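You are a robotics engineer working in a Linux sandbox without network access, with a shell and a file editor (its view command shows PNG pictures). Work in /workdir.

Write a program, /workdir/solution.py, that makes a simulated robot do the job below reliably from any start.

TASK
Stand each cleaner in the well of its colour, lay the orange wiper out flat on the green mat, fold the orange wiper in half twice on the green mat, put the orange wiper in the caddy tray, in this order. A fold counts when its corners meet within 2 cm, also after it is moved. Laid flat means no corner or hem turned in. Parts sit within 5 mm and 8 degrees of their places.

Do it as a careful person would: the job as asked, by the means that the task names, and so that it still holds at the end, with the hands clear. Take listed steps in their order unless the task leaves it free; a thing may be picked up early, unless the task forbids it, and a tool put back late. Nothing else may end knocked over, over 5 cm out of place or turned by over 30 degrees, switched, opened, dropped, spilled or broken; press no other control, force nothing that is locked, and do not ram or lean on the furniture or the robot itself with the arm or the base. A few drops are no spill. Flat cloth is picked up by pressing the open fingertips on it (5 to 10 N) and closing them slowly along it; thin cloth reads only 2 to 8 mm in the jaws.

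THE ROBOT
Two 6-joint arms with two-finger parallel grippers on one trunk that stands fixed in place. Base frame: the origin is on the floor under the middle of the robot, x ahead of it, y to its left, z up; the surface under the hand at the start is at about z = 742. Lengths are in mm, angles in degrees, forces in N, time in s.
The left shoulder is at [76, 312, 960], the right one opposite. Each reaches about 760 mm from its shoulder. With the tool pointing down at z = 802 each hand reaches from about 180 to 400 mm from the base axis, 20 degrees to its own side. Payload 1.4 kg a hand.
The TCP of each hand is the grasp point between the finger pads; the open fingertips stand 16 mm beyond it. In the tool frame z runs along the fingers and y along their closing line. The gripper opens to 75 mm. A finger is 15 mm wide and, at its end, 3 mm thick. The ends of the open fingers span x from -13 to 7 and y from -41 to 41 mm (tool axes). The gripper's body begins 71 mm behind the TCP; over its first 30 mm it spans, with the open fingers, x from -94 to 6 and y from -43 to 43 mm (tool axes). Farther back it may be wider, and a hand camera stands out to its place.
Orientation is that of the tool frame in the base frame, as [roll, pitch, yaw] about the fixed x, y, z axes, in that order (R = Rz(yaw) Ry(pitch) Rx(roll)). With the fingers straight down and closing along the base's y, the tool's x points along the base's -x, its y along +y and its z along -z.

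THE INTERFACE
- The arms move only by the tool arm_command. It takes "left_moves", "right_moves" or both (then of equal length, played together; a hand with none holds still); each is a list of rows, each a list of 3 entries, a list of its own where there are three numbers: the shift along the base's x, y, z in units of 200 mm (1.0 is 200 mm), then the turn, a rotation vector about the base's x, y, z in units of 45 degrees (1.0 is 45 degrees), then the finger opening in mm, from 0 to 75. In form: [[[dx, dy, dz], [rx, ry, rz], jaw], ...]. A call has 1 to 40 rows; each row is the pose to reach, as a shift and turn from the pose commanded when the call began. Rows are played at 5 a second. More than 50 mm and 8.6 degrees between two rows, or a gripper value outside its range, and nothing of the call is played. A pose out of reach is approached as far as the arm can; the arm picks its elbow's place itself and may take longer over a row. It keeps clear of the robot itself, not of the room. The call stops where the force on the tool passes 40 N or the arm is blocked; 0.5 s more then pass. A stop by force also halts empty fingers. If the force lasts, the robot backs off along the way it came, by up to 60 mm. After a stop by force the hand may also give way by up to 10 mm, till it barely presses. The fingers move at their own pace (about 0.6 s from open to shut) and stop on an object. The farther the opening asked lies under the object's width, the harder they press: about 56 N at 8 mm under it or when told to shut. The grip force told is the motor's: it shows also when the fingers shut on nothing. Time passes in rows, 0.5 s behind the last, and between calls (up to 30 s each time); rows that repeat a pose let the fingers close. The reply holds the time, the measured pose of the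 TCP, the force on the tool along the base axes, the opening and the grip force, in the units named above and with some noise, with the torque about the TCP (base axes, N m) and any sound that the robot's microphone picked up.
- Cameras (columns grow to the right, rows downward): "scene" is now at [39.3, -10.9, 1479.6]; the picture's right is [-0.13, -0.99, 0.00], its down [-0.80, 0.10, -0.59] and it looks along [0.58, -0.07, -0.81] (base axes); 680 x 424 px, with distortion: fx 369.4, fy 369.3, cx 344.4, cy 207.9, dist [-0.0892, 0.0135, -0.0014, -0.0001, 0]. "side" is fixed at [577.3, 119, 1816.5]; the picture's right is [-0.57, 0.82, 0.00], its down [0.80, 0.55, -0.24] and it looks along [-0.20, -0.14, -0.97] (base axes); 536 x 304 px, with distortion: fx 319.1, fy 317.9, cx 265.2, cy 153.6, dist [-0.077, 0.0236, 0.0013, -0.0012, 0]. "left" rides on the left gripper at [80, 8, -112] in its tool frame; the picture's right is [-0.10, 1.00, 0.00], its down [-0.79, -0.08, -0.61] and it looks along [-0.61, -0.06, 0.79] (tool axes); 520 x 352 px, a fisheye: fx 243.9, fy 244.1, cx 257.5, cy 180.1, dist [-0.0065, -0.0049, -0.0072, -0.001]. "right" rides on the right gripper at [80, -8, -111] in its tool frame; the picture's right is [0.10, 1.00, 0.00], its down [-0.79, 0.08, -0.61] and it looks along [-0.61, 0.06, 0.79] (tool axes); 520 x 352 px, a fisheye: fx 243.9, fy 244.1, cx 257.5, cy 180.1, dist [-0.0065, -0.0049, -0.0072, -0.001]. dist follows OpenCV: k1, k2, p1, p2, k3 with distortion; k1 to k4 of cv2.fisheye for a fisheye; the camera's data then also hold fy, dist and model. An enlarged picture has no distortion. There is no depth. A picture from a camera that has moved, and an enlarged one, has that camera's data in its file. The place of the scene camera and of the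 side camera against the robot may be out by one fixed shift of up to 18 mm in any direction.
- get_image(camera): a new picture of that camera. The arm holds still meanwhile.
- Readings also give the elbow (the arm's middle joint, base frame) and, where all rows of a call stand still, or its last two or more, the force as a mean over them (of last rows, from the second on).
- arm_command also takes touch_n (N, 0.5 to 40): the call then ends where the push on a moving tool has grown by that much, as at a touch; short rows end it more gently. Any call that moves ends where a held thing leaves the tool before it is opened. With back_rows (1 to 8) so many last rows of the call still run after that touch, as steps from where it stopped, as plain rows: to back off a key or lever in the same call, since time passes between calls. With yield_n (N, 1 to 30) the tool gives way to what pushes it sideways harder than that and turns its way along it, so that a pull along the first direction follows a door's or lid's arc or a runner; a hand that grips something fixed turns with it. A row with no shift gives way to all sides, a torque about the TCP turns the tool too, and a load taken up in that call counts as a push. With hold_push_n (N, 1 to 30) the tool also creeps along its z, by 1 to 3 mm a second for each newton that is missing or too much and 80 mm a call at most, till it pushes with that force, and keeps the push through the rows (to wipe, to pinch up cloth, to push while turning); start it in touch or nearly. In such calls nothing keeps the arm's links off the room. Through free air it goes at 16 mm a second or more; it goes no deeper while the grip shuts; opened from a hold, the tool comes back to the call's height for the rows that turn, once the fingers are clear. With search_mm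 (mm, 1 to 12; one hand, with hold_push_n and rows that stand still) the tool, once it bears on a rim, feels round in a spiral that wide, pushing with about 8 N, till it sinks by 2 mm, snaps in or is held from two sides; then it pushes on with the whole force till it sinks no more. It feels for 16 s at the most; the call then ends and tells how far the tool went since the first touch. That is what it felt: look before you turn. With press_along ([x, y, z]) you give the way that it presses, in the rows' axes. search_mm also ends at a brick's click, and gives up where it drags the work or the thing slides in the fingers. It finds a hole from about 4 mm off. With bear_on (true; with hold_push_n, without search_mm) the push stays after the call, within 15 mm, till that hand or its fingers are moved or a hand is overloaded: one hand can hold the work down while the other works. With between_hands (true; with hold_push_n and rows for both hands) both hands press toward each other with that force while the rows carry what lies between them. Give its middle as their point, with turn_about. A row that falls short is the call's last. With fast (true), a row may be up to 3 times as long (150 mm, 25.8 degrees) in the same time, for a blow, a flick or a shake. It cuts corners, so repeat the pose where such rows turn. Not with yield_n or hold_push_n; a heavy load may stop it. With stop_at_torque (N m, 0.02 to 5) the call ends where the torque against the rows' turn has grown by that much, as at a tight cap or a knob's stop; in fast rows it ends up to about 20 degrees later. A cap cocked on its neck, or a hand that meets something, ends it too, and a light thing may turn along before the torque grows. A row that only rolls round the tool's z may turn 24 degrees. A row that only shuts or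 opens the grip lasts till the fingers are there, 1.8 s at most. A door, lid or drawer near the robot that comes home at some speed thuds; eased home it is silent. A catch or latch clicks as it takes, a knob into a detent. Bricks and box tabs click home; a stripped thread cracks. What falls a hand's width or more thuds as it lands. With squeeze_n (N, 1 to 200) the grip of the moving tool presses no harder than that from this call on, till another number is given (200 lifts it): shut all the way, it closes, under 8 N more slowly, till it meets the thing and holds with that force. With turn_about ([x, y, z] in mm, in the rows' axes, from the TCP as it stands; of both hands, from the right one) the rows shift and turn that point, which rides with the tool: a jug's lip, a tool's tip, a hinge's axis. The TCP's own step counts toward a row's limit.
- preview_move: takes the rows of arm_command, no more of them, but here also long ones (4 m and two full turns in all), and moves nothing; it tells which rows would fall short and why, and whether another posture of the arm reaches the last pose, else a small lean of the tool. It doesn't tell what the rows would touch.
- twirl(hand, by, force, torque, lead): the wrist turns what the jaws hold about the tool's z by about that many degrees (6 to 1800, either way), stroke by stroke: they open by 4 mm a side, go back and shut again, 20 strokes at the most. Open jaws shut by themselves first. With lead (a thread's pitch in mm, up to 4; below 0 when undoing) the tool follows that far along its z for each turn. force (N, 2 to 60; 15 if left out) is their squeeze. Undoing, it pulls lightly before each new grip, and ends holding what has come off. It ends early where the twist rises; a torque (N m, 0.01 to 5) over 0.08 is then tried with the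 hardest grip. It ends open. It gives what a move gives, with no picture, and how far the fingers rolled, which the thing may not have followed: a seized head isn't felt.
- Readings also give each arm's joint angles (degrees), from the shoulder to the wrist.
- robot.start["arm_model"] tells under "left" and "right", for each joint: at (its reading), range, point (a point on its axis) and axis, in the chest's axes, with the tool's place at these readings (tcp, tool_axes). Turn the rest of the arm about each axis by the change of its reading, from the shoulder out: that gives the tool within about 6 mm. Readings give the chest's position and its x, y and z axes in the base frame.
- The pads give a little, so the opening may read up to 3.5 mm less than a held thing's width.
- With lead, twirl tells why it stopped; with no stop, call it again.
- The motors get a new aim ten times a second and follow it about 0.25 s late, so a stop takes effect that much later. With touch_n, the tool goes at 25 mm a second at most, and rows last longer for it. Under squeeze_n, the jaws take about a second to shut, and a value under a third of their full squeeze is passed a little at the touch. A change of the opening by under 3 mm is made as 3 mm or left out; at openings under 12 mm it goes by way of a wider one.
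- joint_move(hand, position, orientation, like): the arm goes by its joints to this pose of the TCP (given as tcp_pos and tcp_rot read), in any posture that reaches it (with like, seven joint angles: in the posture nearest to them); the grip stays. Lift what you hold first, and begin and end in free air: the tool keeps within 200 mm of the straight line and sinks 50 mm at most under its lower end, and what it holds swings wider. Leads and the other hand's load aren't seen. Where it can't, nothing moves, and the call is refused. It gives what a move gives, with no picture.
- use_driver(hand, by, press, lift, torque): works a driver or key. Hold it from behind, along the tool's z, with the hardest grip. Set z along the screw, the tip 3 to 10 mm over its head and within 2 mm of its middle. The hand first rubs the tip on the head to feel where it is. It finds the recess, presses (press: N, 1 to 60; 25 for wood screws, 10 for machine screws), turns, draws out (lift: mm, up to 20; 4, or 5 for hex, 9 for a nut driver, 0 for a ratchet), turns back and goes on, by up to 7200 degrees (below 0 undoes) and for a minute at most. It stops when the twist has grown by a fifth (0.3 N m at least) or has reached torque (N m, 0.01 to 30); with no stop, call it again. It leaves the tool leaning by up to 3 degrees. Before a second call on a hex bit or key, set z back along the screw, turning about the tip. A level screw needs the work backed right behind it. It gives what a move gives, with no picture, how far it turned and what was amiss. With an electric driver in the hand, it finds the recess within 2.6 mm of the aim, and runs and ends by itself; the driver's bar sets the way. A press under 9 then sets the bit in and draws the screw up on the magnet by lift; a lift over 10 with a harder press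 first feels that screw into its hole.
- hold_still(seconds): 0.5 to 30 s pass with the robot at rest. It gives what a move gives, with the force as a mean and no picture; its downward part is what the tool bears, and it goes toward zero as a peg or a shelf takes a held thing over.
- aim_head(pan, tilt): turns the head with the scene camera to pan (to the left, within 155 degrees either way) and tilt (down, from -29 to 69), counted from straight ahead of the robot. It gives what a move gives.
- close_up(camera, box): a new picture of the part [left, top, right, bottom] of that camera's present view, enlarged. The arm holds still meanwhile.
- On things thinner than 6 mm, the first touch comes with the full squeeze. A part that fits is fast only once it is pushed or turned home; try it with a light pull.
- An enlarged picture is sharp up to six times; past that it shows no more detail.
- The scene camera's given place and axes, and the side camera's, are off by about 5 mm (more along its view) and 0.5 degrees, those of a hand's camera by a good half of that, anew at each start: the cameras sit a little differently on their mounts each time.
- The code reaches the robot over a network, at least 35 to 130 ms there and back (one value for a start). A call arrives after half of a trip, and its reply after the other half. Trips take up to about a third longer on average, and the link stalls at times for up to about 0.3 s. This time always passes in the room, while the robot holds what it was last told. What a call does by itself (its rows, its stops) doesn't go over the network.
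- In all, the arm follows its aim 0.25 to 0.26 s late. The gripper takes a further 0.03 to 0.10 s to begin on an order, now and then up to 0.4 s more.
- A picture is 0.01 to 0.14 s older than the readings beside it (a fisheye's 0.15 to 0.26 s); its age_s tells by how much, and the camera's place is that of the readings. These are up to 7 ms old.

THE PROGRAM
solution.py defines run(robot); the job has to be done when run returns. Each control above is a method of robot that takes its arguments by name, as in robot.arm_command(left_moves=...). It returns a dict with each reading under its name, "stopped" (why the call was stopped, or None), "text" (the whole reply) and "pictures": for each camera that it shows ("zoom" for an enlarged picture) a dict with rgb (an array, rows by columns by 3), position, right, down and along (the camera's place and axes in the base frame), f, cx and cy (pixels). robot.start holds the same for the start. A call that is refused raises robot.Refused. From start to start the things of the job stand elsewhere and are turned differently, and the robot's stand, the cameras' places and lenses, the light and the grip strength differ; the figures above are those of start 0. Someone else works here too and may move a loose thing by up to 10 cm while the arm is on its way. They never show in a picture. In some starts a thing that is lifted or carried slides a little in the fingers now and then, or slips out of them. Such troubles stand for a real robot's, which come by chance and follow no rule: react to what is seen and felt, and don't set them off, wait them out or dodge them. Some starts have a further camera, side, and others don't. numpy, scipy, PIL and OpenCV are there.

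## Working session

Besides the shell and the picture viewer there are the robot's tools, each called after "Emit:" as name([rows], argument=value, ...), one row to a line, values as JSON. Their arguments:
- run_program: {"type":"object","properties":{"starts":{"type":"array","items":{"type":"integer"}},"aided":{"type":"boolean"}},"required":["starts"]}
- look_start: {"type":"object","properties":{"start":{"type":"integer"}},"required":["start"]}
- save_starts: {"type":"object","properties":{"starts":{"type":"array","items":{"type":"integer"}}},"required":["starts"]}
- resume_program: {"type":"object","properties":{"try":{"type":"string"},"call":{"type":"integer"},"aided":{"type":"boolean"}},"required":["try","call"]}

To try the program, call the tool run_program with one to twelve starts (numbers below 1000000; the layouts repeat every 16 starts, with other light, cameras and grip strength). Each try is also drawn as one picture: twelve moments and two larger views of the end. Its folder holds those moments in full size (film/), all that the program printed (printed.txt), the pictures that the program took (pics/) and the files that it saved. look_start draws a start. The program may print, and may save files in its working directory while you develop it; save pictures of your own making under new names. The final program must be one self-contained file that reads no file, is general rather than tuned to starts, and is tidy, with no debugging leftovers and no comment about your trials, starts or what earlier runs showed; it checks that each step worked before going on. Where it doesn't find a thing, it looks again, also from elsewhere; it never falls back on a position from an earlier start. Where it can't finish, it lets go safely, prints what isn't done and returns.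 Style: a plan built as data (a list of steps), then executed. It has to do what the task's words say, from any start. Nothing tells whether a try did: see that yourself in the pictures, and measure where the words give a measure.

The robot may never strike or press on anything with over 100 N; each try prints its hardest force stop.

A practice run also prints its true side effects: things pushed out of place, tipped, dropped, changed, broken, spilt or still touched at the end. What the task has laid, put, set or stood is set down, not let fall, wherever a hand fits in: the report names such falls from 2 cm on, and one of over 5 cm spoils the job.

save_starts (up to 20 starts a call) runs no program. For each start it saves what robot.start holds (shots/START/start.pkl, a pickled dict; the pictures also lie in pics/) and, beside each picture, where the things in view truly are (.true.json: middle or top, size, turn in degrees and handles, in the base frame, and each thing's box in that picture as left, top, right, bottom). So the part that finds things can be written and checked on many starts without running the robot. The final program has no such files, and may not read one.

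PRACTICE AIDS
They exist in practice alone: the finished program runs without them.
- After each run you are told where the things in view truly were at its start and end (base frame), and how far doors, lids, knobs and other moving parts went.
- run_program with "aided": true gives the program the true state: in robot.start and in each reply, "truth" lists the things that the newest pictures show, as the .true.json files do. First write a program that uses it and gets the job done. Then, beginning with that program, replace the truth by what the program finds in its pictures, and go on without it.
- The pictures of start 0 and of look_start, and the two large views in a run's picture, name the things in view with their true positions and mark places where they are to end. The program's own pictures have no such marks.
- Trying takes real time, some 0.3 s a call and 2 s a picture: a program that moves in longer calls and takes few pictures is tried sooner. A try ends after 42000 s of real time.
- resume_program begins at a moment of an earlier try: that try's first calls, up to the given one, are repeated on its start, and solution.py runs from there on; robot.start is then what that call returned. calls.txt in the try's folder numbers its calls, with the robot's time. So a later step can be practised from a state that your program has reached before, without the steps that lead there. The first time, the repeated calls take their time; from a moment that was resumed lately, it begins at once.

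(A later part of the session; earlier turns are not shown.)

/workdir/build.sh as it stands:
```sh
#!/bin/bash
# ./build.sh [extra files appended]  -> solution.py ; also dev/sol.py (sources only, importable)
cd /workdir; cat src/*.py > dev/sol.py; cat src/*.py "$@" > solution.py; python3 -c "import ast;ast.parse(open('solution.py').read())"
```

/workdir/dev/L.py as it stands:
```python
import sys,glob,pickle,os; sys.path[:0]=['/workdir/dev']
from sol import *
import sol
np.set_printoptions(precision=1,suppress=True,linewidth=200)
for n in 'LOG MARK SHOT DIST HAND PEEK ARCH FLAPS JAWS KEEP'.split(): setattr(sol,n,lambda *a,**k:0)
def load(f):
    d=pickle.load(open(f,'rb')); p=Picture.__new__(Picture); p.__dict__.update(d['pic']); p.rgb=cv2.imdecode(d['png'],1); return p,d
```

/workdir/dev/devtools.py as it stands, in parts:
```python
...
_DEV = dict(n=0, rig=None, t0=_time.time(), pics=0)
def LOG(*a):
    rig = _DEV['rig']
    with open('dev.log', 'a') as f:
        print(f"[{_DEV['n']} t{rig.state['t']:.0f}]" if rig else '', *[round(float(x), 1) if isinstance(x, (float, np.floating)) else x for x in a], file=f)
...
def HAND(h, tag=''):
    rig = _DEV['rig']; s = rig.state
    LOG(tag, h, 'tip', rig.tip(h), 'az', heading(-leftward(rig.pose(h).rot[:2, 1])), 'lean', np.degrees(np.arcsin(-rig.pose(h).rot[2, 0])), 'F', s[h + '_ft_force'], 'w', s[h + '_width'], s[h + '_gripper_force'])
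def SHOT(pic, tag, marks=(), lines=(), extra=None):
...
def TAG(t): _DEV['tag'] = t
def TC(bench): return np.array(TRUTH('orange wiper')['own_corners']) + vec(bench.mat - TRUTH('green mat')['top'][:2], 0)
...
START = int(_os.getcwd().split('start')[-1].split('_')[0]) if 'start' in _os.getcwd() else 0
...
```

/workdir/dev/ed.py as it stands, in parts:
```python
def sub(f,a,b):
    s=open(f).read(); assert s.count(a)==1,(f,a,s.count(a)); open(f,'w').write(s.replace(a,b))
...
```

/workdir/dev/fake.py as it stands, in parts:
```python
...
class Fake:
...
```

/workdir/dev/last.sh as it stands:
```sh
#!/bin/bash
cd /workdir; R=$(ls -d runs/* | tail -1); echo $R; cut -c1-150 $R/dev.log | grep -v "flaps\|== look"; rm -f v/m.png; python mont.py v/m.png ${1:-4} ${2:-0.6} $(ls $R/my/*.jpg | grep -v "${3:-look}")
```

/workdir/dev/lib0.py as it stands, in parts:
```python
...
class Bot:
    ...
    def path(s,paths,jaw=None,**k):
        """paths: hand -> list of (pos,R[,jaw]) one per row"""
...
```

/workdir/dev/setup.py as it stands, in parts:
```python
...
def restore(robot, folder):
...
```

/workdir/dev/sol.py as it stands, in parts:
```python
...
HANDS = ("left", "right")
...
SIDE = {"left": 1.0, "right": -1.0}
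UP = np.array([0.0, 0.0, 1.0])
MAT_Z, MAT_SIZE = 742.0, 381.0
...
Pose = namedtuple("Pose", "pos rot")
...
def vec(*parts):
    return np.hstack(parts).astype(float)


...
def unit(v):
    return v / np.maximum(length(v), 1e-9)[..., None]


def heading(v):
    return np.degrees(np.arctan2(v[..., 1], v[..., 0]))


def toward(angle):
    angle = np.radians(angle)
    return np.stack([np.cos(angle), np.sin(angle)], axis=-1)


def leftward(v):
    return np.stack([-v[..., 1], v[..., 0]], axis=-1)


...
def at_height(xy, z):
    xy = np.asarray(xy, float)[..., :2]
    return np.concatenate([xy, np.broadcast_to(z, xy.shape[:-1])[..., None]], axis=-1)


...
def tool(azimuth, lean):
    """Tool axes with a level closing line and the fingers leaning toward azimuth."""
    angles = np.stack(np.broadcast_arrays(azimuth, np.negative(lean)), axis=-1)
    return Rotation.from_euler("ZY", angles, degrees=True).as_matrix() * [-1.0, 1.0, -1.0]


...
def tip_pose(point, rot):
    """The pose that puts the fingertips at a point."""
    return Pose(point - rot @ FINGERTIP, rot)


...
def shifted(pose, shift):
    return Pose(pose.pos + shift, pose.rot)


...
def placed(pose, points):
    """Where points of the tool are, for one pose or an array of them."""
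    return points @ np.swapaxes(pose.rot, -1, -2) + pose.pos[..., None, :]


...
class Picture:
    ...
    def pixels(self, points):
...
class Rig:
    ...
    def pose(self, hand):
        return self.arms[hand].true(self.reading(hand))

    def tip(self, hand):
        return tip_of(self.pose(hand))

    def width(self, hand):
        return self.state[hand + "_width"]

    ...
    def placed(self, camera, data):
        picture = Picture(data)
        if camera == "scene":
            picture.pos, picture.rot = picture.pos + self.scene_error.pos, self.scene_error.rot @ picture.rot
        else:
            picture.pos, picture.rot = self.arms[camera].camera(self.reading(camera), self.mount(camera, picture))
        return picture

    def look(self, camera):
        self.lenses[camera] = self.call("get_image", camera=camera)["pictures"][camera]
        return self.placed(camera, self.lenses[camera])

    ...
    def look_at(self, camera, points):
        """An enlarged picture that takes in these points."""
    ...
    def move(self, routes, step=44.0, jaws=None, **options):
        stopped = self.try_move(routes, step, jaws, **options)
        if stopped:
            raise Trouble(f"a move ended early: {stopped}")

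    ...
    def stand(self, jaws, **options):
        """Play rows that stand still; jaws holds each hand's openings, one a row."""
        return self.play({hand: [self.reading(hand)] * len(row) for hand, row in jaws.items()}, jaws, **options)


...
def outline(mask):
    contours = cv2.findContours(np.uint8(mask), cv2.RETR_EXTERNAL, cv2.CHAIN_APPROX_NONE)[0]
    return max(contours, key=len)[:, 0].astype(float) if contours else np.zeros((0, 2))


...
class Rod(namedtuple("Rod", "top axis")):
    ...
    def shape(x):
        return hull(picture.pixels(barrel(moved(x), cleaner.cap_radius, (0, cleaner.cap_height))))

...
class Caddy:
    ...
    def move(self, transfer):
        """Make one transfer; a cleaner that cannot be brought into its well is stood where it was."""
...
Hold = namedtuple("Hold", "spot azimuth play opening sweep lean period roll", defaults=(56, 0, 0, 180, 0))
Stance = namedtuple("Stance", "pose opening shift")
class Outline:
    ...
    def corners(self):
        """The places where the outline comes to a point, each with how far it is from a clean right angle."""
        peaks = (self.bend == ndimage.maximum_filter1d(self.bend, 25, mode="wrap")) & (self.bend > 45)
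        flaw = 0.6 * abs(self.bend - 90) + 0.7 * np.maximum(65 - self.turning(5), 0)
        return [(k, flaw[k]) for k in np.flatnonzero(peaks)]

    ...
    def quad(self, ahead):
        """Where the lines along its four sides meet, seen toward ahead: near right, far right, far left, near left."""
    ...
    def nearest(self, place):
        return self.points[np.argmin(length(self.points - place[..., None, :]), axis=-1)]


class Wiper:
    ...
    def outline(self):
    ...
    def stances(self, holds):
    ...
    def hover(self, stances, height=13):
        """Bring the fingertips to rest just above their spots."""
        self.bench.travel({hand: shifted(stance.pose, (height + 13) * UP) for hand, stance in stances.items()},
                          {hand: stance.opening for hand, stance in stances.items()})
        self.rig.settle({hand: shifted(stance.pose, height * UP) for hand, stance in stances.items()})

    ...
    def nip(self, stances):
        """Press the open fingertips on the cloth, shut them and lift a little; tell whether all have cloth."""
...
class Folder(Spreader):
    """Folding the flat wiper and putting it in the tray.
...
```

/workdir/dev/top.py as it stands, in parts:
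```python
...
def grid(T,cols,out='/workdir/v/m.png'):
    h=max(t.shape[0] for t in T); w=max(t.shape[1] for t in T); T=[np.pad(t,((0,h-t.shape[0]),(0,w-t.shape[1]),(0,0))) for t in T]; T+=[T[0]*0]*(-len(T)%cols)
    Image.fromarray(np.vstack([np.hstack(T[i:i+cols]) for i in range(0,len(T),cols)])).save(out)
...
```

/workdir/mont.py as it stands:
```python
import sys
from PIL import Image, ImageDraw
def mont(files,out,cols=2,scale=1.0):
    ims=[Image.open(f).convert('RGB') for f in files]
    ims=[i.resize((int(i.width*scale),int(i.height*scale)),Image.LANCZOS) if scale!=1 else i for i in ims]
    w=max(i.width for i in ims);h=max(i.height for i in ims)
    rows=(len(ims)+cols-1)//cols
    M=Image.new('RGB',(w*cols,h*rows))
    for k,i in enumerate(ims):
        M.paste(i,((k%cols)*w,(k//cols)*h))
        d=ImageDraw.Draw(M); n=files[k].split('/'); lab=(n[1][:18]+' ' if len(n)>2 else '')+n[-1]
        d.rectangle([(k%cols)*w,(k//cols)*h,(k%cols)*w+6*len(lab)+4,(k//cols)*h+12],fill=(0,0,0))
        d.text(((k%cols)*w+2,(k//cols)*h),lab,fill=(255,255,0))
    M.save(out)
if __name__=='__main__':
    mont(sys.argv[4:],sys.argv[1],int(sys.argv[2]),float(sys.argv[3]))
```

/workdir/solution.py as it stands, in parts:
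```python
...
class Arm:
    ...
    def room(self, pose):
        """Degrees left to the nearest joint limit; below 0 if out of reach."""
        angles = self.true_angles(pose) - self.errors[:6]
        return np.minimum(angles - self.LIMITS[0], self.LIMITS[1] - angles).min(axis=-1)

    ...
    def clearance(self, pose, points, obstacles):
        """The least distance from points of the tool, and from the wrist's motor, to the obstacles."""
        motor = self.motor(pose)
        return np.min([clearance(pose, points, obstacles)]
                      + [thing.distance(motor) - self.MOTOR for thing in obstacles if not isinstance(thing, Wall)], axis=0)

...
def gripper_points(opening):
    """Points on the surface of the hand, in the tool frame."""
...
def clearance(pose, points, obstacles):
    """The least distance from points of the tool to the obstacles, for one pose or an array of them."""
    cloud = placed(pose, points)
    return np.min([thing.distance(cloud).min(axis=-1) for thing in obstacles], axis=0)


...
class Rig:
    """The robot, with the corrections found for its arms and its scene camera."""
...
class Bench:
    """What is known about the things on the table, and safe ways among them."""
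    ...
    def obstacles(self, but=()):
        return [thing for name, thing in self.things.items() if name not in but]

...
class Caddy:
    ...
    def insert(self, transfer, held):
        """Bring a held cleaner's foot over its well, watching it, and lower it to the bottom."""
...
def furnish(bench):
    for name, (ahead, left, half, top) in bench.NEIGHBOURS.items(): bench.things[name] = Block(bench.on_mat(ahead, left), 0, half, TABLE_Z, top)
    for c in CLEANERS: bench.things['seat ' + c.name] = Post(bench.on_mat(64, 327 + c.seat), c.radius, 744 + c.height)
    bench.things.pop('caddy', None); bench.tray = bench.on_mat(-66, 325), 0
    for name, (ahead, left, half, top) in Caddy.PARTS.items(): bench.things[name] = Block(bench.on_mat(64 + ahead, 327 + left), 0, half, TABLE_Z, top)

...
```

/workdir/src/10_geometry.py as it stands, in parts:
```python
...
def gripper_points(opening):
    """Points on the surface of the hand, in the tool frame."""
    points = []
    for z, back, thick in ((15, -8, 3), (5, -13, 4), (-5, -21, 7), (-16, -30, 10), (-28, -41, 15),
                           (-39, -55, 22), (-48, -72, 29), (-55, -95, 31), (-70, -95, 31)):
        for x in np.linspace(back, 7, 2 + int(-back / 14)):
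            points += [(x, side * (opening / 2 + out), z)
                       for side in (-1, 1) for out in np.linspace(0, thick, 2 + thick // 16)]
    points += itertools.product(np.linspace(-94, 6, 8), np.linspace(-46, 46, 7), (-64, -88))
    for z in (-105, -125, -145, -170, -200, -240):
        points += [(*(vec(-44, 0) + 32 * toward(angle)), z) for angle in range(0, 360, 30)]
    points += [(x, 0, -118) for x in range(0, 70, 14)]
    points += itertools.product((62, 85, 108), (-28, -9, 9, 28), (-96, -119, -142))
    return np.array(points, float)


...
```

```bash
cd /workdir; cat > dev/expT.py <<'EOF'

def REL(w, tag, along, hand='right', cam='right'):
    rig = w.rig
    if cam: SHOT(rig.look(cam), tag)
    F = np.array([vec(along, 0), vec(leftward(along), 0), UP]).T; o = at_height(rig.tip(hand), MAT_Z)
    LOG(tag, 'T,B', ((TC(w.bench)[_DEV['order']] - o) @ F).round().astype(int).tolist(), 'L', ((rig.tip('left') - o) @ F).round(), 'Rz', rig.tip('right')[2] - MAT_Z, [rig.width(h) for h in HANDS])

def ORDER(w, along):
    c = TC(w.bench); s = np.argsort(c[:, :2] @ leftward(along)); a, b = s[:2], s[2:]
    pairs = [(i, j) for i in a for j in b if (i - j) % 2]; pairs.sort(key=lambda p: -c[list(p), 2].sum()); _DEV['order'] = [k for p in pairs for k in p]

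def run2(robot):
    rig, bench, _ = restore(robot, '/workdir/runs/055_start%d' % START); w = Folder(bench); _DEV['bench'] = bench
    TAG('half'); shape = w.outline(); corners = shape.quad(w.FIRST)
    hem, crease = shape.nearest(np.array([corners[[0, 3]].mean(axis=0), corners[1:3].mean(axis=0)]))
    along = unit(crease - hem); ORDER(w, along); az = heading(along); LOG('hem', hem, 'crease', crease, az)
    left = w.stances({'left': Hold(crease - 5 * along, az + 180, 3, opening=52, lean=20, period=360)})
    w.hover(left)
    right = {'right': Stance(tip_pose(at_height(hem + 10 * along, MAT_Z + 2), tool(az, 40)), 72, np.zeros(3))}
    w.hover(right, 14); REL(w, 'hover', along); HAND('left'); HAND('right')
    w.nip(left); REL(w, 'pinched', along)
    l0, r0 = rig.pose('left'), right['right'].pose; t0 = rig.tip('left')
    for back, up, follow in ((0, 40, -4), (25, 45, 22), (50, 50, 50), (75, 55, 78)):
        rig.move({'left': tip_pose(at_height(t0[:2] + back * along, MAT_Z + up), l0.rot), 'right': shifted(r0, vec(follow * along, 14))}, 12); REL(w, f'back{back}', along)
    SHOT(rig.look_at('scene', at_height(rig.tip('right')[:2] + 40 * along + 170 * toward(np.arange(4) * 90), 760)), 'scene')
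    rig.stand({'right': [50, 30, 12, 0, 0]}); REL(w, 'shut', along)
    rig.move({'right': shifted(rig.pose('right'), 30 * UP)}, 12); REL(w, 'raised', along)
EOF
./build.sh dev/devtools.py dev/setup.py dev/expQ.py dev/expT.py
```

```text
(no output)
```

Emit:
resume_program(try="055_start62", call=130, aided=true)

```text
start 62: the program ran to its end; ended at 313 s after 30 calls; force stops 0; side effects: wiper is still touched; picture: runs/056_start62/film.png
truly, at the start (base frame, mm): contact cleaner can middle [682.0, 131.0, 802.0], turned 47.0 degrees; alcohol bottle middle [740.0, 215.0, 790.0], turned 22.0 degrees; swab tube middle [551.0, 196.0, 785.0], turned 41.0 degrees; grease pen middle [540.0, 322.0, 795.0], turned -89.0 degrees; orange wiper middle [376.0, -100.0, 767.0], its own corners [[460.0, -80.0, 743.0], [405.0, -141.0, 743.0], [326.0, -117.0, 778.0], [401.0, -23.0, 752.0]], 18% lying open; green mat top [410.0, -95.0, 742.0], turned 90.0 degrees; caddy tray top [344.0, 230.0, 744.0], turned 90.0 degrees; cleaning caddy middle [375.0, 230.0, 759.0], turned -90.0 degrees; black lead middle [344.0, 431.0, 743.0]; black plug middle [472.0, 407.0, 746.0], turned -90.0 degrees; black plug middle [472.0, 455.0, 746.0], turned -90.0 degrees; blue lead middle [344.0, 533.0, 743.0]; blue plug middle [472.0, 509.0, 746.0], turned -90.0 degrees; blue plug middle [472.0, 557.0, 746.0], turned -90.0 degrees
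truly, at the end (base frame, mm): contact cleaner can middle [682.0, 131.0, 802.0], turned 47.0 degrees; alcohol bottle middle [740.0, 215.0, 790.0], turned 22.0 degrees; swab tube middle [551.0, 196.0, 785.0], turned 41.0 degrees; grease pen middle [540.0, 322.0, 795.0], turned -89.0 degrees; orange wiper middle [401.0, -59.0, 766.0], its own corners [[450.0, -162.0, 743.0], [303.0, -110.0, 743.0], [303.0, -111.0, 744.0], [455.0, -153.0, 748.0]], 34% lying open; green mat top [410.0, -95.0, 742.0], turned 90.0 degrees; caddy tray top [344.0, 230.0, 744.0], turned 90.0 degrees; cleaning caddy middle [375.0, 230.0, 759.0], turned -90.0 degrees; black plug middle [472.0, 407.0, 746.0], turned -90.0 degrees; black lead middle [344.0, 431.0, 743.0]; black plug middle [472.0, 455.0, 746.0], turned -90.0 degrees
```

```bash
cd /workdir; sed -i 's/cut -c1-150/cut -c1-190/' dev/last.sh; dev/last.sh 3 0.8 half
```

```text
runs/056_start62
[1 t269] == half 0.498 C [[508, -236, 743], [230, -148, 743], [226, -147, 746], [509, -229, 762]] d [291, 5, 295, 20, 295, 291] top 762.0 open 0.51
[1 t269] hem [ 366. -197.] crease [409.5 -55.9] 72.9
[8 t282] hover T,B [[1, -147, 20], [-3, 148, 4], [-5, -148, 1], [-3, 144, 1]] L [133.  -0.  14.] Rz 14.9 [52.2, 71.8]
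[8 t282]  left tip [407.8 -60.3 755.8] az -107.1 lean 19.9 F [-1.9, 1.4, 0.4] w 52.2 0.0
[8 t282]  right tip [ 368.8 -187.   756.9] az 73.2 lean 39.7 F [-1.5, -0.7, 1.8] w 71.8 0.1
[9 t284] down [408.  -60.7 744. ] left tip [407.3 -60.2 746.3] az -107.1 lean 19.9 F [-4.9, 4.1, 8.7] w 52.2 0.0
[10 t286]   stop: stopped in row 3 (left hand): the held thing left the tool; the commanded pose is now the measured one
[11 t288]   stop: stopped in row 3 (left hand): the held thing left the tool; the commanded pose is now the measured one
[12 t296] shut left tip [406.3 -62.3 746.4] az -107.0 lean 20.7 F [1.7, -1.9, 10.3] w 4.3 8.0
[13 t297] NIP [4.0]
[14 t297] pinched T,B [[12, -142, 19], [11, 144, 4], [4, -146, 1], [9, 143, 1]] L [130.   2.  26.] Rz 15.0 [4.0, 71.8]
[16 t298] back0 T,B [[20, -138, 18], [17, 142, 4], [12, -143, 1], [16, 141, 1]] L [135.   3.  41.] Rz 14.9 [4.0, 71.8]
[18 t300] back25 T,B [[4, -123, 18], [-3, 123, 4], [-5, -126, 1], [-3, 121, 1]] L [135.   2.  46.] Rz 17.4 [4.0, 71.8]
[20 t302] back50 T,B [[-14, -106, 17], [-17, 106, 4], [-23, -108, 1], [-18, 106, 1]] L [130.   0.  50.] Rz 16.7 [4.0, 71.8]
[20 t302]   near left 7.6 seat grease pen [427.0, 10.0, 797.0]
[22 t304] back75 T,B [[-22, -93, 18], [-27, 90, 4], [-31, -94, 1], [-28, 89, 1]] L [128.   1.  56.] Rz 15.0 [4.0, 71.8]
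[25 t311] shut T,B [[-22, -83, 13], [-27, 86, 5], [-33, -81, 1], [-27, 85, 1]] L [127.   3.  56.] Rz 16.3 [4.0, 4.7]
[27 t313] raised T,B [[-25, -78, 6], [-30, 79, 2], [-35, -76, 1], [-29, 80, 1]] L [128.   3.  56.] Rz 43.4 [4.0, 4.7]
```

View /workdir/v/m.png

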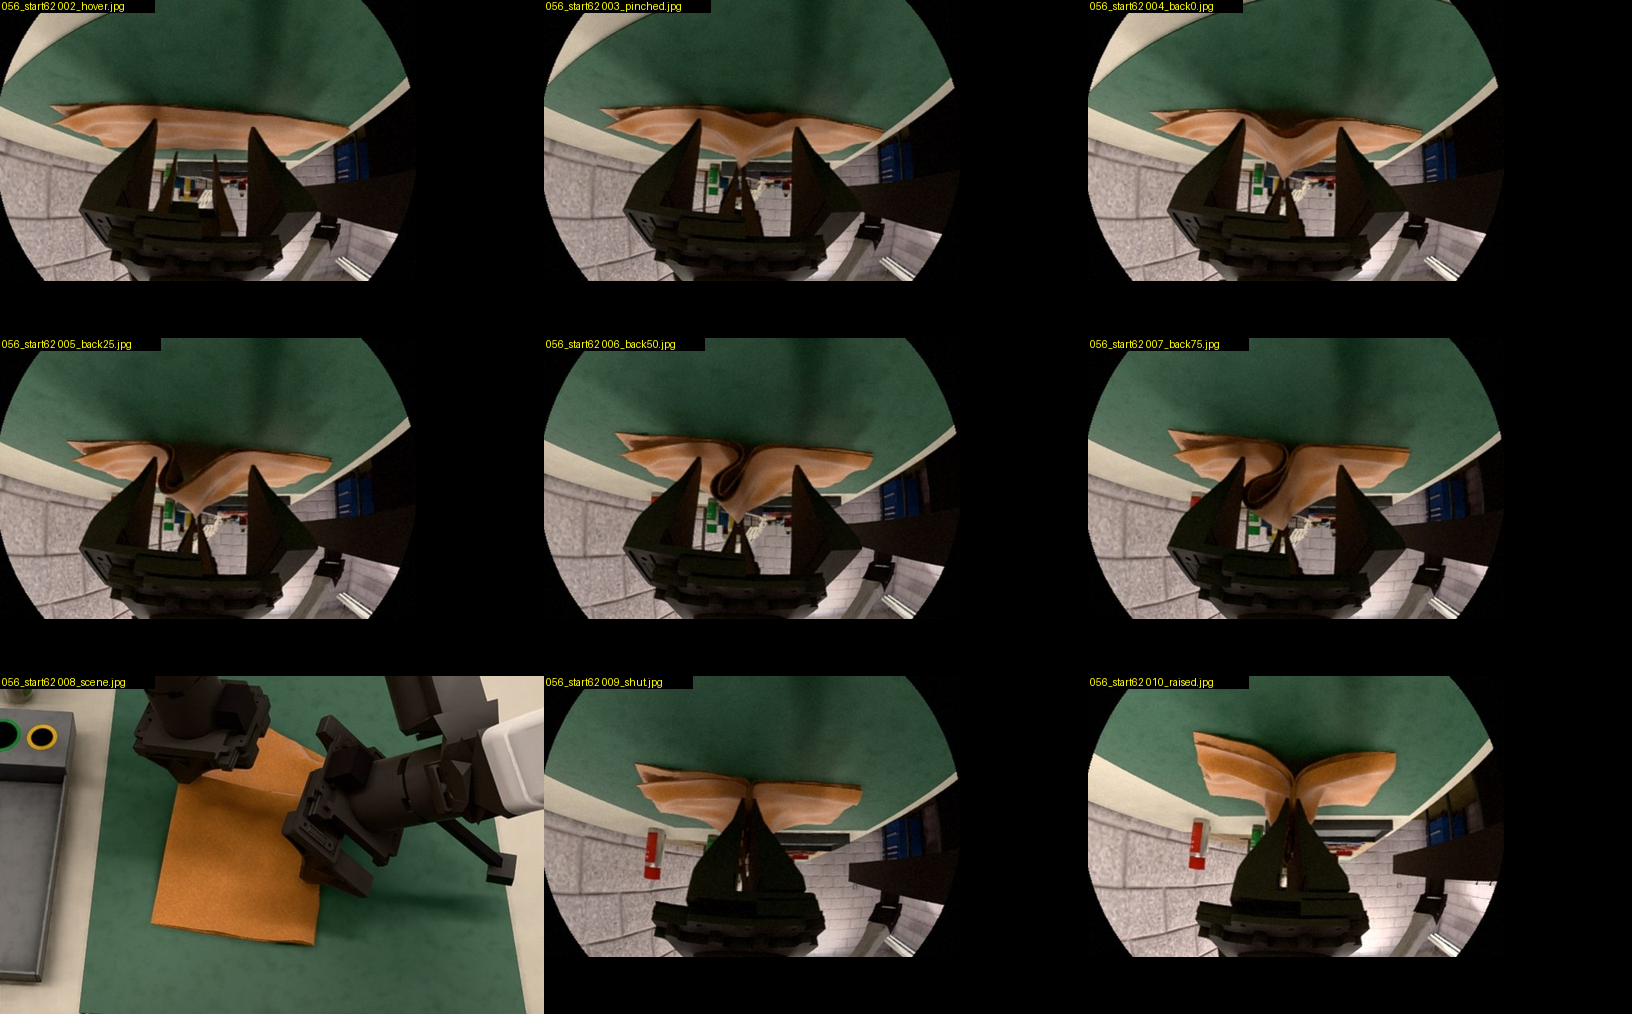

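```bash
cd /workdir; for d in runs/055_start*; do grep -H -B3 -A7 "flaps" $d/dev.log | grep -v "sides\|shut\|NIP\|stop:\|^--" | cut -c15-200 | sed 's/.dev.log//; s/ d \[.*top/ top/; s/F \[.*//' | awk '!/== look/ || !s[$0]++' ; done | grep -v "FLAT" | head -70
```

```text
48-[197 t484] == look 0.984 C [[260, 19, 756], [241, -265, 743], [530, -287, 751], [532, 3, 761]] top 761.0 open 0.97
48:[197 t484] flaps [ 137.6  144.3 -145.4 -134.9]
48-[201 t495] down [397.1   2.3 744. ] left tip [397.7   2.5 745. ] az -92.5 lean -0.1 
48-[201 t495] down [ 385.2 -271.2  744. ] right tip [ 386.3 -270.5  748.8] az -92.6 lean -0.3 
51-[142 t330] == look 0.979 C [[542, -49, 757], [257, -33, 743], [241, -325, 743], [526, -334, 757]] top 758.0 open 0.96
51:[142 t330] flaps [-138.9  146.5  143.7 -141.3]
51-[150 t346] down [402.6 -51.  744. ] left tip [403.  -51.6 748.5] az -108.8 lean -10.0 
51-[150 t346] down [ 385.1 -321.8  744. ] right tip [ 384.1 -320.7  745.6] az -93.5 lean -10.4 
51-[155 t363] hang C [[203, -256, 751], [197, -266, 788], [479, -343, 756], [485, -330, 756]] top 895.0 open 0.13
51-[155 t363]  right tip [ 471.2 -347.5  882.2] az -21.3 lean 2.8 
54-[132 t282] == look 0.965 C [[238, -285, 744], [240, 5, 749], [532, 6, 749], [533, -273, 743]] top 756.0 open 0.96
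54:[132 t282] flaps [ 146.6  141.4 -150.6 -148.5]
54-[136 t294] down [ 384.4 -269.   744. ] right tip [ 385.1 -268.2  744.6] az -89.5 lean -0.4 
54-[136 t294] down [381.5  -3.1 744. ] left tip [381.7  -3.3 744.2] az -89.5 lean -10.2 
54-[142 t308] hang C [[492, -306, 765], [214, -232, 756], [210, -199, 751], [480, -298, 747]] top 895.0 open 0.15
54-[223 t501] == look 0.970 C [[244, -298, 745], [235, -15, 753], [521, 7, 748], [532, -271, 758]] top 758.0 open 0.97
54:[223 t501] flaps [ 137.9  140.7 -145.7 -150.6]
54-[227 t514] down [ 381.5 -280.1  744. ] right tip [ 381.2 -279.4  744.9] az -88.9 lean -0.5 
54-[227 t514] down [375.5  -8.4 744. ] left tip [375.3  -7.9 744.1] az -88.7 lean -10.0 
54-[233 t527] hang C [[482, -329, 766], [214, -237, 758], [205, -203, 751], [470, -296, 752]] top 894.0 open 0.15
56-[100 t218] == look 0.978 C [[235, 21, 745], [241, -277, 743], [534, -263, 753], [529, 19, 752]] top 756.0 open 1.0
56:[100 t218] flaps [ 144.7  147.4 -145.9 -149.1]
56-[104 t230] down [ 388. -261.  744.] right tip [ 387.7 -259.7  746.6] az -88.7 lean 0.1 
56-[104 t230] down [380.1   7.6 744. ] left tip [379.8   8.  743.4] az -88.4 lean 0.2 
57-[185 t405] == look 0.954 C [[256, -36, 760], [240, -312, 743], [521, -334, 755], [540, -57, 743]] top 760.0 open 0.96
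57:[185 t405] flaps [ 138.3  142.1 -139.6 -146.3]
57-[192 t420] down [394.1 -49.  744. ] left tip [393.8 -48.4 744.5] az -92.5 lean -0.0 
57-[192 t420] down [ 382.2 -316.2  744. ] right tip [ 382.3 -315.7  741.8] az -92.8 lean -0.2 
59-[182 t396] == look 0.976 C [[243, 89, 743], [534, 74, 751], [518, -210, 754], [241, -190, 744]] top 760.0 open 0.97
59:[182 t396] flaps [ 142.  -149.2 -140.1  137.3]
59-[189 t410] down [384.9  72.9 744. ] left tip [386.1  73.3 741.3] az -91.6 lean -5.0 
59-[189 t410] down [ 378.4 -195.   744. ] right tip [ 379.7 -194.1  745.7] az -91.3 lean -0.3 
59-[195 t425] hang C [[202, -203, 759], [204, -192, 750], [486, -280, 750], [465, -295, 760]] top 894.0 open 0.14
61-[133 t264] == look 0.981 C [[241, -34, 743], [236, -317, 743], [530, -327, 748], [534, -41, 748]] top 755.0 open 0.99
61:[133 t264] flaps [ 147.1  146.2 -148.  -146. ]
61-[139 t278] down [388.2 -47.8 744. ] left tip [388.1 -46.7 744.3] az -81.1 lean -0.1 
61-[139 t278] down [ 382.6 -319.2  744. ] right tip [ 382.5 -318.5  746.8] az -91.3 lean -0.4 
61-[145 t301] hang C [[205, -271, 757], [477, -354, 754], [490, -338, 749], [216, -250, 752]] top 894.0 open 0.15
62-[112 t228] == look 0.980 C [[505, -270, 759], [532, 10, 758], [256, 57, 743], [222, -233, 759]] top 759.0 open 0.98
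62:[112 t228] flaps [-145.8 -136.5  143.3  139.6]
62-[117 t241] down [397.1  28.8 744. ] left tip [397.5  29.5 745.2] az -97.5 lean -0.4 
62-[117 t241] down [ 361.8 -242.8  744. ] right tip [ 362.1 -241.7  742.6] az -97.5 lean -0.5 
62-[123 t254] hang C [[490, -292, 749], [224, -203, 762], [205, -218, 758], [479, -327, 759]] top 897.0 open 0.13
62-[228 t494] == look 0.975 C [[260, -301, 741], [237, -20, 743], [530, 13, 745], [547, -266, 750]] top 761.0 open 0.98
62:[228 t494] flaps [ 140.1  146.2 -148.2 -148.5]
62-[234 t507] down [ 399.3 -277.7  744. ] right tip [ 400.3 -277.6  742.4] az -86.9 lean -0.2 
62-[234 t507] down [382.9  -3.4 744. ] left tip [383.7  -5.2 745.4] az -86.8 lean 0.3 
62-[239 t518] hang C [[498, -314, 768], [239, -224, 747], [197, -206, 764], [466, -308, 741]] top 896.0 open 0.14
62-[239 t518]  right tip [ 473.6 -303.5  882.9] az -19.2 lean 3.8 
```

```bash
cd /workdir; for d in runs/055_start*; do grep -H -A12 "flaps" $d/dev.log | grep "down\|shut\|NIP\|stop:" | cut -c15-200 | sed 's/.dev.log//; s/ az .* F/ F/; s/; the comm.*//; s/down \[[^]]*\]/down/' ; done | grep -v " left tip" | head -80; cd dev; python top.py 055 half 0 1 5 330
```

```text
48-[201 t495] down right tip [ 386.3 -270.5  748.8] F [-2.0, -1.1, 9.2] w 51.5 0.0
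48-[202 t497]   stop: stopped in row 4 (right hand): the held thing left the tool
48-[203 t498]   stop: stopped in row 3 (right hand): the held thing left the tool
48-[204 t500]   stop: stopped in row 3 (right hand): the held thing left the tool
48-[205 t508] shut right tip [ 388.9 -268.2  748.4] F [-2.8, -1.2, 8.7] w 2.2 42.3
48-[206 t509] NIP [2.2, 2.2]
51-[150 t346] down right tip [ 384.1 -320.7  745.6] F [-1.6, -2.3, 10.9] w 52.1 0.1
51-[151 t354] shut right tip [ 379.8 -317.5  745.7] F [-3.3, -2.6, 11.0] w 2.0 50.7
51-[152 t356] NIP [2.6, 2.0]
54-[136 t294] down right tip [ 385.1 -268.2  744.6] F [1.0, -1.7, 9.2] w 51.9 0.1
54-[137 t296]   stop: stopped in row 3 (left hand): the held thing left the tool
54-[138 t300] shut right tip [ 385.2 -265.6  744.9] F [0.8, -1.8, 9.4] w 7.8 37.7
54-[139 t301] NIP [7.5, 2.3]
54-[227 t514] down right tip [ 381.2 -279.4  744.9] F [-2.2, -0.2, 10.3] w 51.9 0.2
54-[228 t516]   stop: stopped in row 7 (left hand): the held thing left the tool
54-[229 t519] shut right tip [ 380.5 -277.1  744.9] F [-2.0, -1.1, 10.2] w 2.3 42.7
54-[230 t520] NIP [2.3, 2.3]
56-[104 t230] down right tip [ 387.7 -259.7  746.6] F [-1.0, -1.3, 10.5] w 52.0 0.1
56-[105 t231]   stop: stopped in row 3 (left hand): the held thing left the tool
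56-[106 t233]   stop: stopped in row 3 (right hand): the held thing left the tool
56-[107 t241] shut right tip [ 386.6 -256.9  746.8] F [0.9, -2.1, 10.6] w 5.8 7.6
56-[108 t242] NIP [2.2, 2.2]
57-[192 t420] down right tip [ 382.3 -315.7  741.8] F [-0.3, -2.6, 13.9] w 52.2 0.3
57-[193 t421]   stop: stopped in row 4 (right hand): the held thing left the tool
57-[194 t423]   stop: stopped in row 4 (right hand): the held thing left the tool
57-[195 t424]   stop: stopped in row 3 (left hand): the held thing left the tool
57-[196 t427]   stop: stopped in row 7 (left hand): the held thing left the tool
57-[196 t427] shut right tip [ 380.4 -312.9  742.6] F [-0.7, -1.2, 3.8] w 7.2 2.0
57-[197 t428] NIP [2.6, 2.3]
59-[189 t410] down right tip [ 379.7 -194.1  745.7] F [-2.8, -1.1, 9.6] w 52.2 0.0
59-[190 t411]   stop: stopped in row 3 (left hand): the held thing left the tool
59-[191 t416] shut right tip [ 379.  -190.3  745.5] F [-0.9, -0.8, 11.8] w 2.4 41.2
59-[192 t418] NIP [2.1, 2.4]
61-[139 t278] down right tip [ 382.5 -318.5  746.8] F [-0.9, -1.4, 10.4] w 51.7 0.4
61-[140 t280]   stop: stopped in row 6 (right hand): the held thing left the tool
61-[141 t294] shut right tip [ 382.3 -315.2  746.6] F [0.1, -1.8, 12.5] w 2.4 45.2
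61-[142 t295] NIP [2.2, 2.2]
62-[117 t241] down right tip [ 362.1 -241.7  742.6] F [-2.5, -3.2, 15.9] w 52.2 0.1
62-[118 t243]   stop: stopped in row 3 (left hand): the held thing left the tool
62-[119 t246] shut right tip [ 363.7 -238.9  742.7] F [-1.4, -1.2, 10.2] w 2.3 41.1
62-[120 t247] NIP [2.2, 2.3]
62-[234 t507] down right tip [ 400.3 -277.6  742.4] F [-1.6, -1.4, 12.6] w 52.0 0.0
62-[235 t511] shut right tip [ 397.  -275.9  742.5] F [-1.0, -3.2, 9.1] w 2.3 46.0
62-[236 t512] NIP [2.3, 2.3]
9
```

```bash
cd /workdir; python mont.py v/n.png 4 0.75 $(ls runs/055_start{54,56,59,61,62,51}/my/*hang.jpg)
```

```text
(no output)
```

View /workdir/v/n.png

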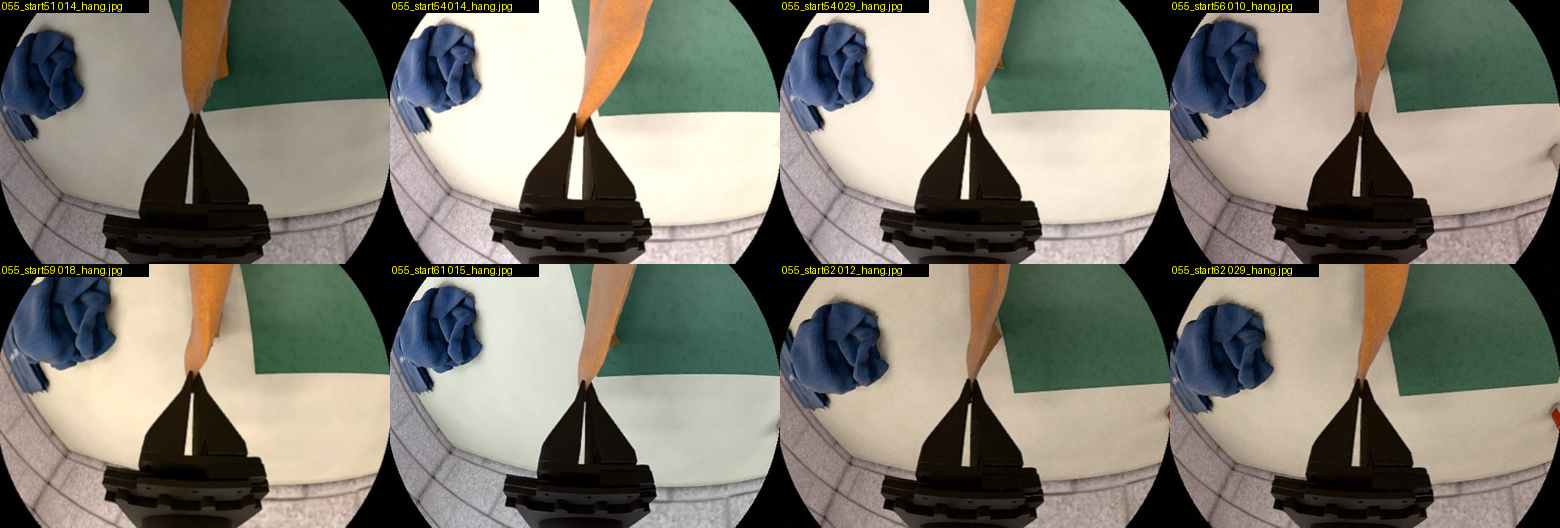

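```bash
cd /tmp/dry; cat > g1.py <<'EOF'
import sys; sys.path[:0]=['/workdir','/workdir/dev']
import solution as S, numpy as np
from fake import Fake
from solution import *
r=Fake(8); rig=Rig(r); bench=Bench(rig); arm=rig.arms['left']
xs=np.arange(350,451,10)
for mat in ((360,-245),(410,-245),(360,-195),(410,-195),(410,-145),(360,-145),(410,-95)):
    bench.mat=vec(mat); furnish(bench); print(mat, 'most negative feasible az, lean 18;  x=',xs)
    for y in range(-40,-171,-15):
        if y>mat[1]+170 or y<mat[1]-20: continue
        row=[]
        for x in xs:
            az=np.arange(-125,-59,5.); rots=tool(az,18)
            p=tip_pose(vec(x,y,744),rots); q=tip_pose(vec(x+8,y+24,787),rots)
            ok=(arm.room(p)>6)&(arm.room(q)>6)&(arm.clearance(p,gripper_points(52),bench.obstacles())>16)&(arm.clearance(q,gripper_points(4),bench.obstacles())>16)
            row.append(f'{az[ok][0]:5.0f}' if ok.any() else '    .')
        print(f'{y:5d}',*row)
EOF
python g1.py
```

```text
(360, -245) most negative feasible az, lean 18;  x= [350 360 370 380 390 400 410 420 430 440 450]
  -85   -95   -90   -85   -80   -75   -70   -65   -60     .     .     .
 -100   -95   -90   -85   -80   -75   -70   -65   -60     .     .     .
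 -115   -95   -90   -90   -85   -80   -75   -70   -65   -60     .     .
 -130   -95   -90   -85   -80   -75   -70   -65   -60     .     .     .
 -145   -95   -90   -85   -80   -75   -75     .     .     .     .     .
 -160   -95   -90   -85   -80     .     .     .     .     .     .     .
(410, -245) most negative feasible az, lean 18;  x= [350 360 370 380 390 400 410 420 430 440 450]
  -85  -120  -115  -105  -100  -100   -95   -90   -85   -80   -75   -70
 -100  -120  -115  -110  -105  -100   -95   -90   -85   -80   -75   -70
 -115  -115  -110  -110  -105  -100   -95   -90   -90   -85   -65     .
 -130  -115  -110  -105  -105  -100   -95   -90   -75     .     .     .
 -145  -125  -125  -105  -100   -95   -80     .     .     .     .     .
 -160  -120  -110   -95   -80     .     .     .     .     .     .     .
(360, -195) most negative feasible az, lean 18;  x= [350 360 370 380 390 400 410 420 430 440 450]
  -40   -95   -90   -85   -80   -75   -70   -65  -125  -120  -115  -125
  -55   -95   -90   -85   -80   -75   -70   -65  -125  -125  -125  -125
  -70   -95   -90   -85   -85   -80   -75  -125  -125  -125  -125  -115
  -85   -95   -90   -85   -80   -75  -125  -125  -125  -125  -110     .
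 -100   -95   -90   -85   -80  -125  -125  -125  -120   -60     .     .
 -115  -120   -90   -85  -125  -125  -125  -115   -65   -60   -60     .
 -130  -125  -125  -125  -125  -115  -100   -90   -70     .     .     .
 -145  -125  -125  -120  -110   -95   -80     .     .     .     .     .
 -160  -120  -110   -95   -80     .     .     .     .     .     .     .
(410, -195) most negative feasible az, lean 18;  x= [350 360 370 380 390 400 410 420 430 440 450]
  -40  -120  -115  -110  -100  -100   -95   -90   -85   -80   -75   -70
  -55  -115  -115  -110  -105  -100   -95   -90   -85   -80   -75   -70
  -70  -115  -110  -110  -105  -100   -95   -90   -85   -85   -80   -75
  -85  -125  -110  -105  -100  -100   -95   -90   -85   -80   -75   -70
 -100  -125  -125  -125  -100   -95   -95   -90   -85   -80   -75   -70
 -115  -125  -125  -125  -125  -125  -120   -90   -85   -80   -65     .
 -130  -125  -125  -125  -125  -115  -105   -90   -75     .     .     .
 -145  -125  -125  -120  -110   -95   -80     .     .     .     .     .
 -160  -120  -110   -95   -80     .     .     .     .     .     .     .
(410, -145) most negative feasible az, lean 18;  x= [350 360 370 380 390 400 410 420 430 440 450]
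  -40  -125  -125  -105  -100  -100   -95   -90   -85   -80  -125  -125
  -55  -125  -125  -125  -125  -100   -95   -90   -85   -80  -125  -125
  -70  -125  -125  -125  -125  -125  -125  -125  -125  -125  -125   -75
  -85  -125  -125  -125  -125  -125  -125  -125  -125  -125  -110  -100
 -100  -125  -125  -125  -125  -125  -125  -125  -120  -105   -95   -75
 -115  -125  -125  -125  -125  -125  -125  -115  -100   -85   -65     .
 -130  -125  -125  -125  -125  -115  -105   -90   -75     .     .     .
 -145  -125  -125  -120  -110   -95   -80     .     .     .     .     .
 -160  -120  -110   -95   -80     .     .     .     .     .     .     .
(360, -145) most negative feasible az, lean 18;  x= [350 360 370 380 390 400 410 420 430 440 450]
  -40   -95   -90   -85   -80  -125  -125  -125  -125  -125  -125  -125
  -55   -95   -90   -85   -80  -125  -125  -125  -125  -125  -125  -125
  -70  -125  -125  -125  -125  -125  -125  -125  -125  -125  -125  -115
  -85  -125  -125  -125  -125  -125  -125  -125  -125  -125  -110  -100
 -100  -125  -125  -125  -125  -125  -125  -125  -120  -105   -95   -75
 -115  -125  -125  -125  -125  -125  -125  -115  -100   -85   -65     .
 -130  -125  -125  -125  -125  -115  -105   -90   -75     .     .     .
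 -145  -125  -125  -120  -110   -95   -80     .     .     .     .     .
 -160  -120  -110   -95   -80     .     .     .     .     .     .     .
(410, -95) most negative feasible az, lean 18;  x= [350 360 370 380 390 400 410 420 430 440 450]
  -40  -125  -125  -125  -125  -125  -125  -125  -125  -125  -125  -125
  -55  -125  -125  -125  -125  -125  -125  -125  -125  -125  -125  -125
  -70  -125  -125  -125  -125  -125  -125  -125  -125  -125  -125  -115
  -85  -125  -125  -125  -125  -125  -125  -125  -125  -125  -110  -100
 -100  -125  -125  -125  -125  -125  -125  -125  -120  -105   -95   -75
 -115  -125  -125  -125  -125  -125  -125  -115  -100   -85   -65     .
```

```bash
cd /workdir/dev; cat L.py; cat > ov.py <<'EOF'
from L import *
from PIL import Image
import top
T=[]
for f in sys.argv[1:]:
    p,d=load(f); im=np.ascontiguousarray(np.uint8(255*(p.rgb/255)**.6)); im=cv2.resize(im,None,fx=1.6,fy=1.6)
    for h in HANDS:
        pose=Pose(*d['poses'][h]); g=gripper_points(d['widths'][h]); g=g[g[:,0]>50]
        for q in p.pixels(placed(pose,g)): cv2.circle(im,tuple(np.int32(q*1.6)),1,(0,255,255),-1)
        cv2.circle(im,tuple(np.int32(p.pixels(placed(pose,vec(80,8*SIDE[h],-112)[None]))[0]*1.6)),2,(255,0,0),-1)
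    T.append(im)
top.grid(T,1)
EOF
python ov.py ../runs/056_start62/my/008_scene.pkl
```

```text
import sys,glob,pickle,os; sys.path[:0]=['/workdir/dev']
from sol import *
import sol
np.set_printoptions(precision=1,suppress=True,linewidth=200)
for n in 'LOG MARK SHOT DIST HAND PEEK ARCH FLAPS JAWS KEEP'.split(): setattr(sol,n,lambda *a,**k:0)
def load(f):
    d=pickle.load(open(f,'rb')); p=Picture.__new__(Picture); p.__dict__.update(d['pic']); p.rgb=cv2.imdecode(d['png'],1); return p,d
```

View /workdir/v/m.png

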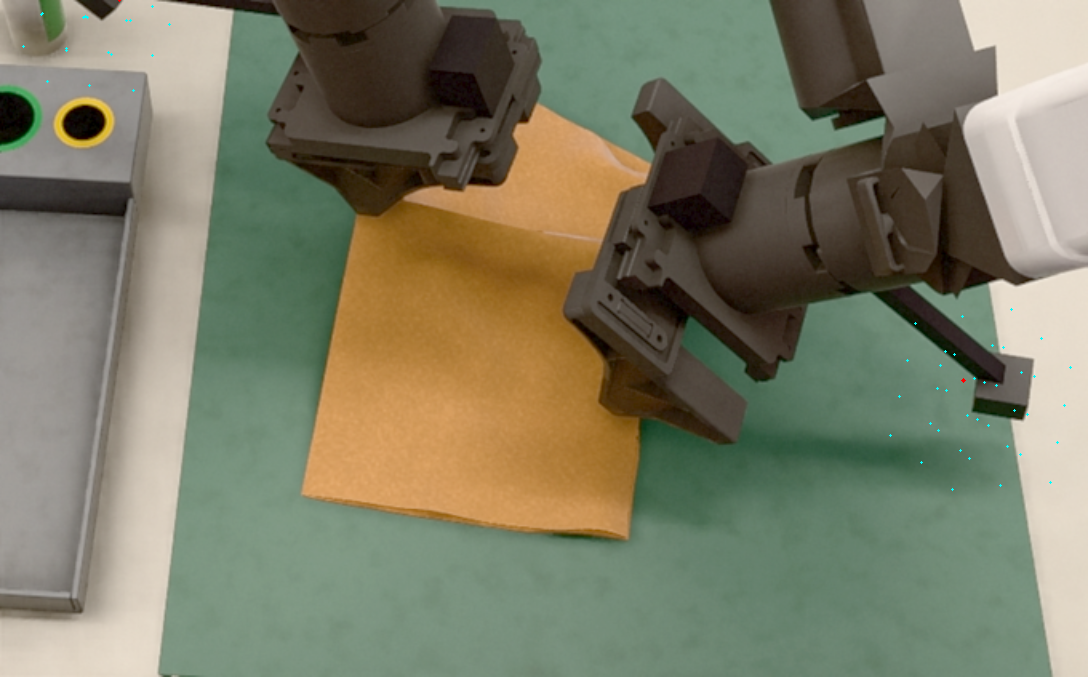

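```bash
cd /workdir; python - <<'EOF'
import sys; sys.path.insert(0,'dev')
from ed import *
sub('src/10_geometry.py','''    points += [(x, 0, -118) for x in range(0, 70, 14)]
    points += itertools.product((62, 85, 108), (-28, -9, 9, 28), (-96, -119, -142))''','''    points += itertools.product(range(0, 70, 16), (-9, 9), [-126])
    points += itertools.product((75, 106), (-22, 0, 22), (-108, -141))''')
EOF
./build.sh dev/devtools.py dev/setup.py dev/expQ.py dev/expT.py; cd /tmp/dry; cat > g1.py <<'EOF'
import sys; sys.path[:0]=['/workdir','/workdir/dev']
import solution as S, numpy as np
from fake import Fake
from solution import *
r=Fake(8); rig=Rig(r); bench=Bench(rig); arm=rig.arms['left']
xs=np.arange(370,451,10); lean=float(sys.argv[1])
for mat in ((360,-245),(410,-245),(360,-195),(410,-195)):
    bench.mat=vec(mat); furnish(bench); print(mat, 'az -130..-90;  x=',xs)
    for y in range(-70,-146,-15):
        row=[]
        for x in xs:
            az=np.arange(-130,-89,5.); rots=tool(az,lean)
            p=tip_pose(vec(x,y,744),rots); q=tip_pose(vec(x,y,787)-25*at_height(toward(az),0),rots)
            ok=(arm.room(p)>6)&(arm.room(q)>6)&(arm.clearance(p,gripper_points(52),bench.obstacles())>14)&(arm.clearance(q,gripper_points(4),bench.obstacles())>14)
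            row.append(''.join('#' if o else '.' for o in ok))
        print(f'{y:5d}',*row)
EOF
python g1.py 17; cd /workdir/dev; ls ../runs/05[0-5]*/my/*trouble*.pkl | head -20
```

```text
(360, -245) az -130..-90;  x= [370 380 390 400 410 420 430 440 450]
  -70 ........# ......... ......... ......... ......... ......... ......... ......... .........
  -85 ........# ......... ......... #........ ##....... .###..... ..###.... ....##... .........
 -100 ........# ......... ......... #........ .#....... ......... ......... ......... .........
 -115 ........# #.......# #........ ......... ......... ......... ......... ......... .........
 -130 #.......# ......... ......... ......... ......... ......... ......... ......... .........
 -145 ........# ........# ......... ......... ......... ......... ......... ......... .........
(410, -245) az -130..-90;  x= [370 380 390 400 410 420 430 440 450]
  -70 ....##### .....#### ......### ......### .......## ........# ......... ......... .........
  -85 ...###### .....#### ......### .......## .......## ........# ......... ......... .........
 -100 ...###### ....##### .....#### ......### .......## ........# ......... ......... .........
 -115 ...###### ....##### .....#### ......### .......## ........# ......... ......... .........
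 -130 ######### ....##### .....#### ......### ......... ......... ......... ......... .........
 -145 ...###### .....#### ......... ......... ......... ......... ......... ......... .........
(360, -195) az -130..-90;  x= [370 380 390 400 410 420 430 440 450]
  -70 ........# #........ ##....... ###...... ###...... ####..... #####.... ..####... ...####..
  -85 #.......# ##....... ##....... ###...... ####..... .###..... ..###.... ....##... .........
 -100 ##...#.## ###.....# ###...... ####..... .###..... ...##.... .....#... ......... .........
 -115 ######### ######### ######### ..####### ....##### .......## ......... ......... .........
 -130 ######### .######## ...###### ......### ......... ......... ......... ......... .........
 -145 ...###### .....#### ......... ......... ......... ......... ......... ......... .........
(410, -195) az -130..-90;  x= [370 380 390 400 410 420 430 440 450]
  -70 ...###### ....##### .....#### ......### .......## ........# #........ ......... .........
  -85 ######### ######### .....#### ......### .......## ........# ......... ......... .........
 -100 ######### ######### ######### ######### .#.###### .....#.## ........# ......... .........
 -115 ######### ######### ######### ..####### ....##### .......## ......... ......... .........
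 -130 ######### .######## ...###### ......### ......... ......... ......... ......... .........
 -145 ...###### .....#### ......... ......... ......... ......... ......... ......... .........
../runs/050_start34/my/024_trouble.pkl
../runs/050_start34/my/025_trouble.pkl
../runs/050_start34/my/026_trouble.pkl
../runs/050_start35/my/050_trouble.pkl
../runs/050_start35/my/051_trouble.pkl
../runs/050_start38/my/010_trouble.pkl
../runs/050_start38/my/011_trouble.pkl
../runs/050_start38/my/012_trouble.pkl
../runs/050_start43/my/052_trouble.pkl
../runs/050_start43/my/053_trouble.pkl
../runs/053_start33/my/003_trouble.pkl
../runs/053_start33/my/004_trouble.pkl
../runs/055_start49/my/004_trouble.pkl
../runs/055_start49/my/005_trouble.pkl
../runs/055_start50/my/028_trouble.pkl
../runs/055_start50/my/029_trouble.pkl
../runs/055_start57/my/008_trouble.pkl
../runs/055_start57/my/009_trouble.pkl
../runs/055_start57/my/011_trouble.pkl
../runs/055_start57/my/012_trouble.pkl
```

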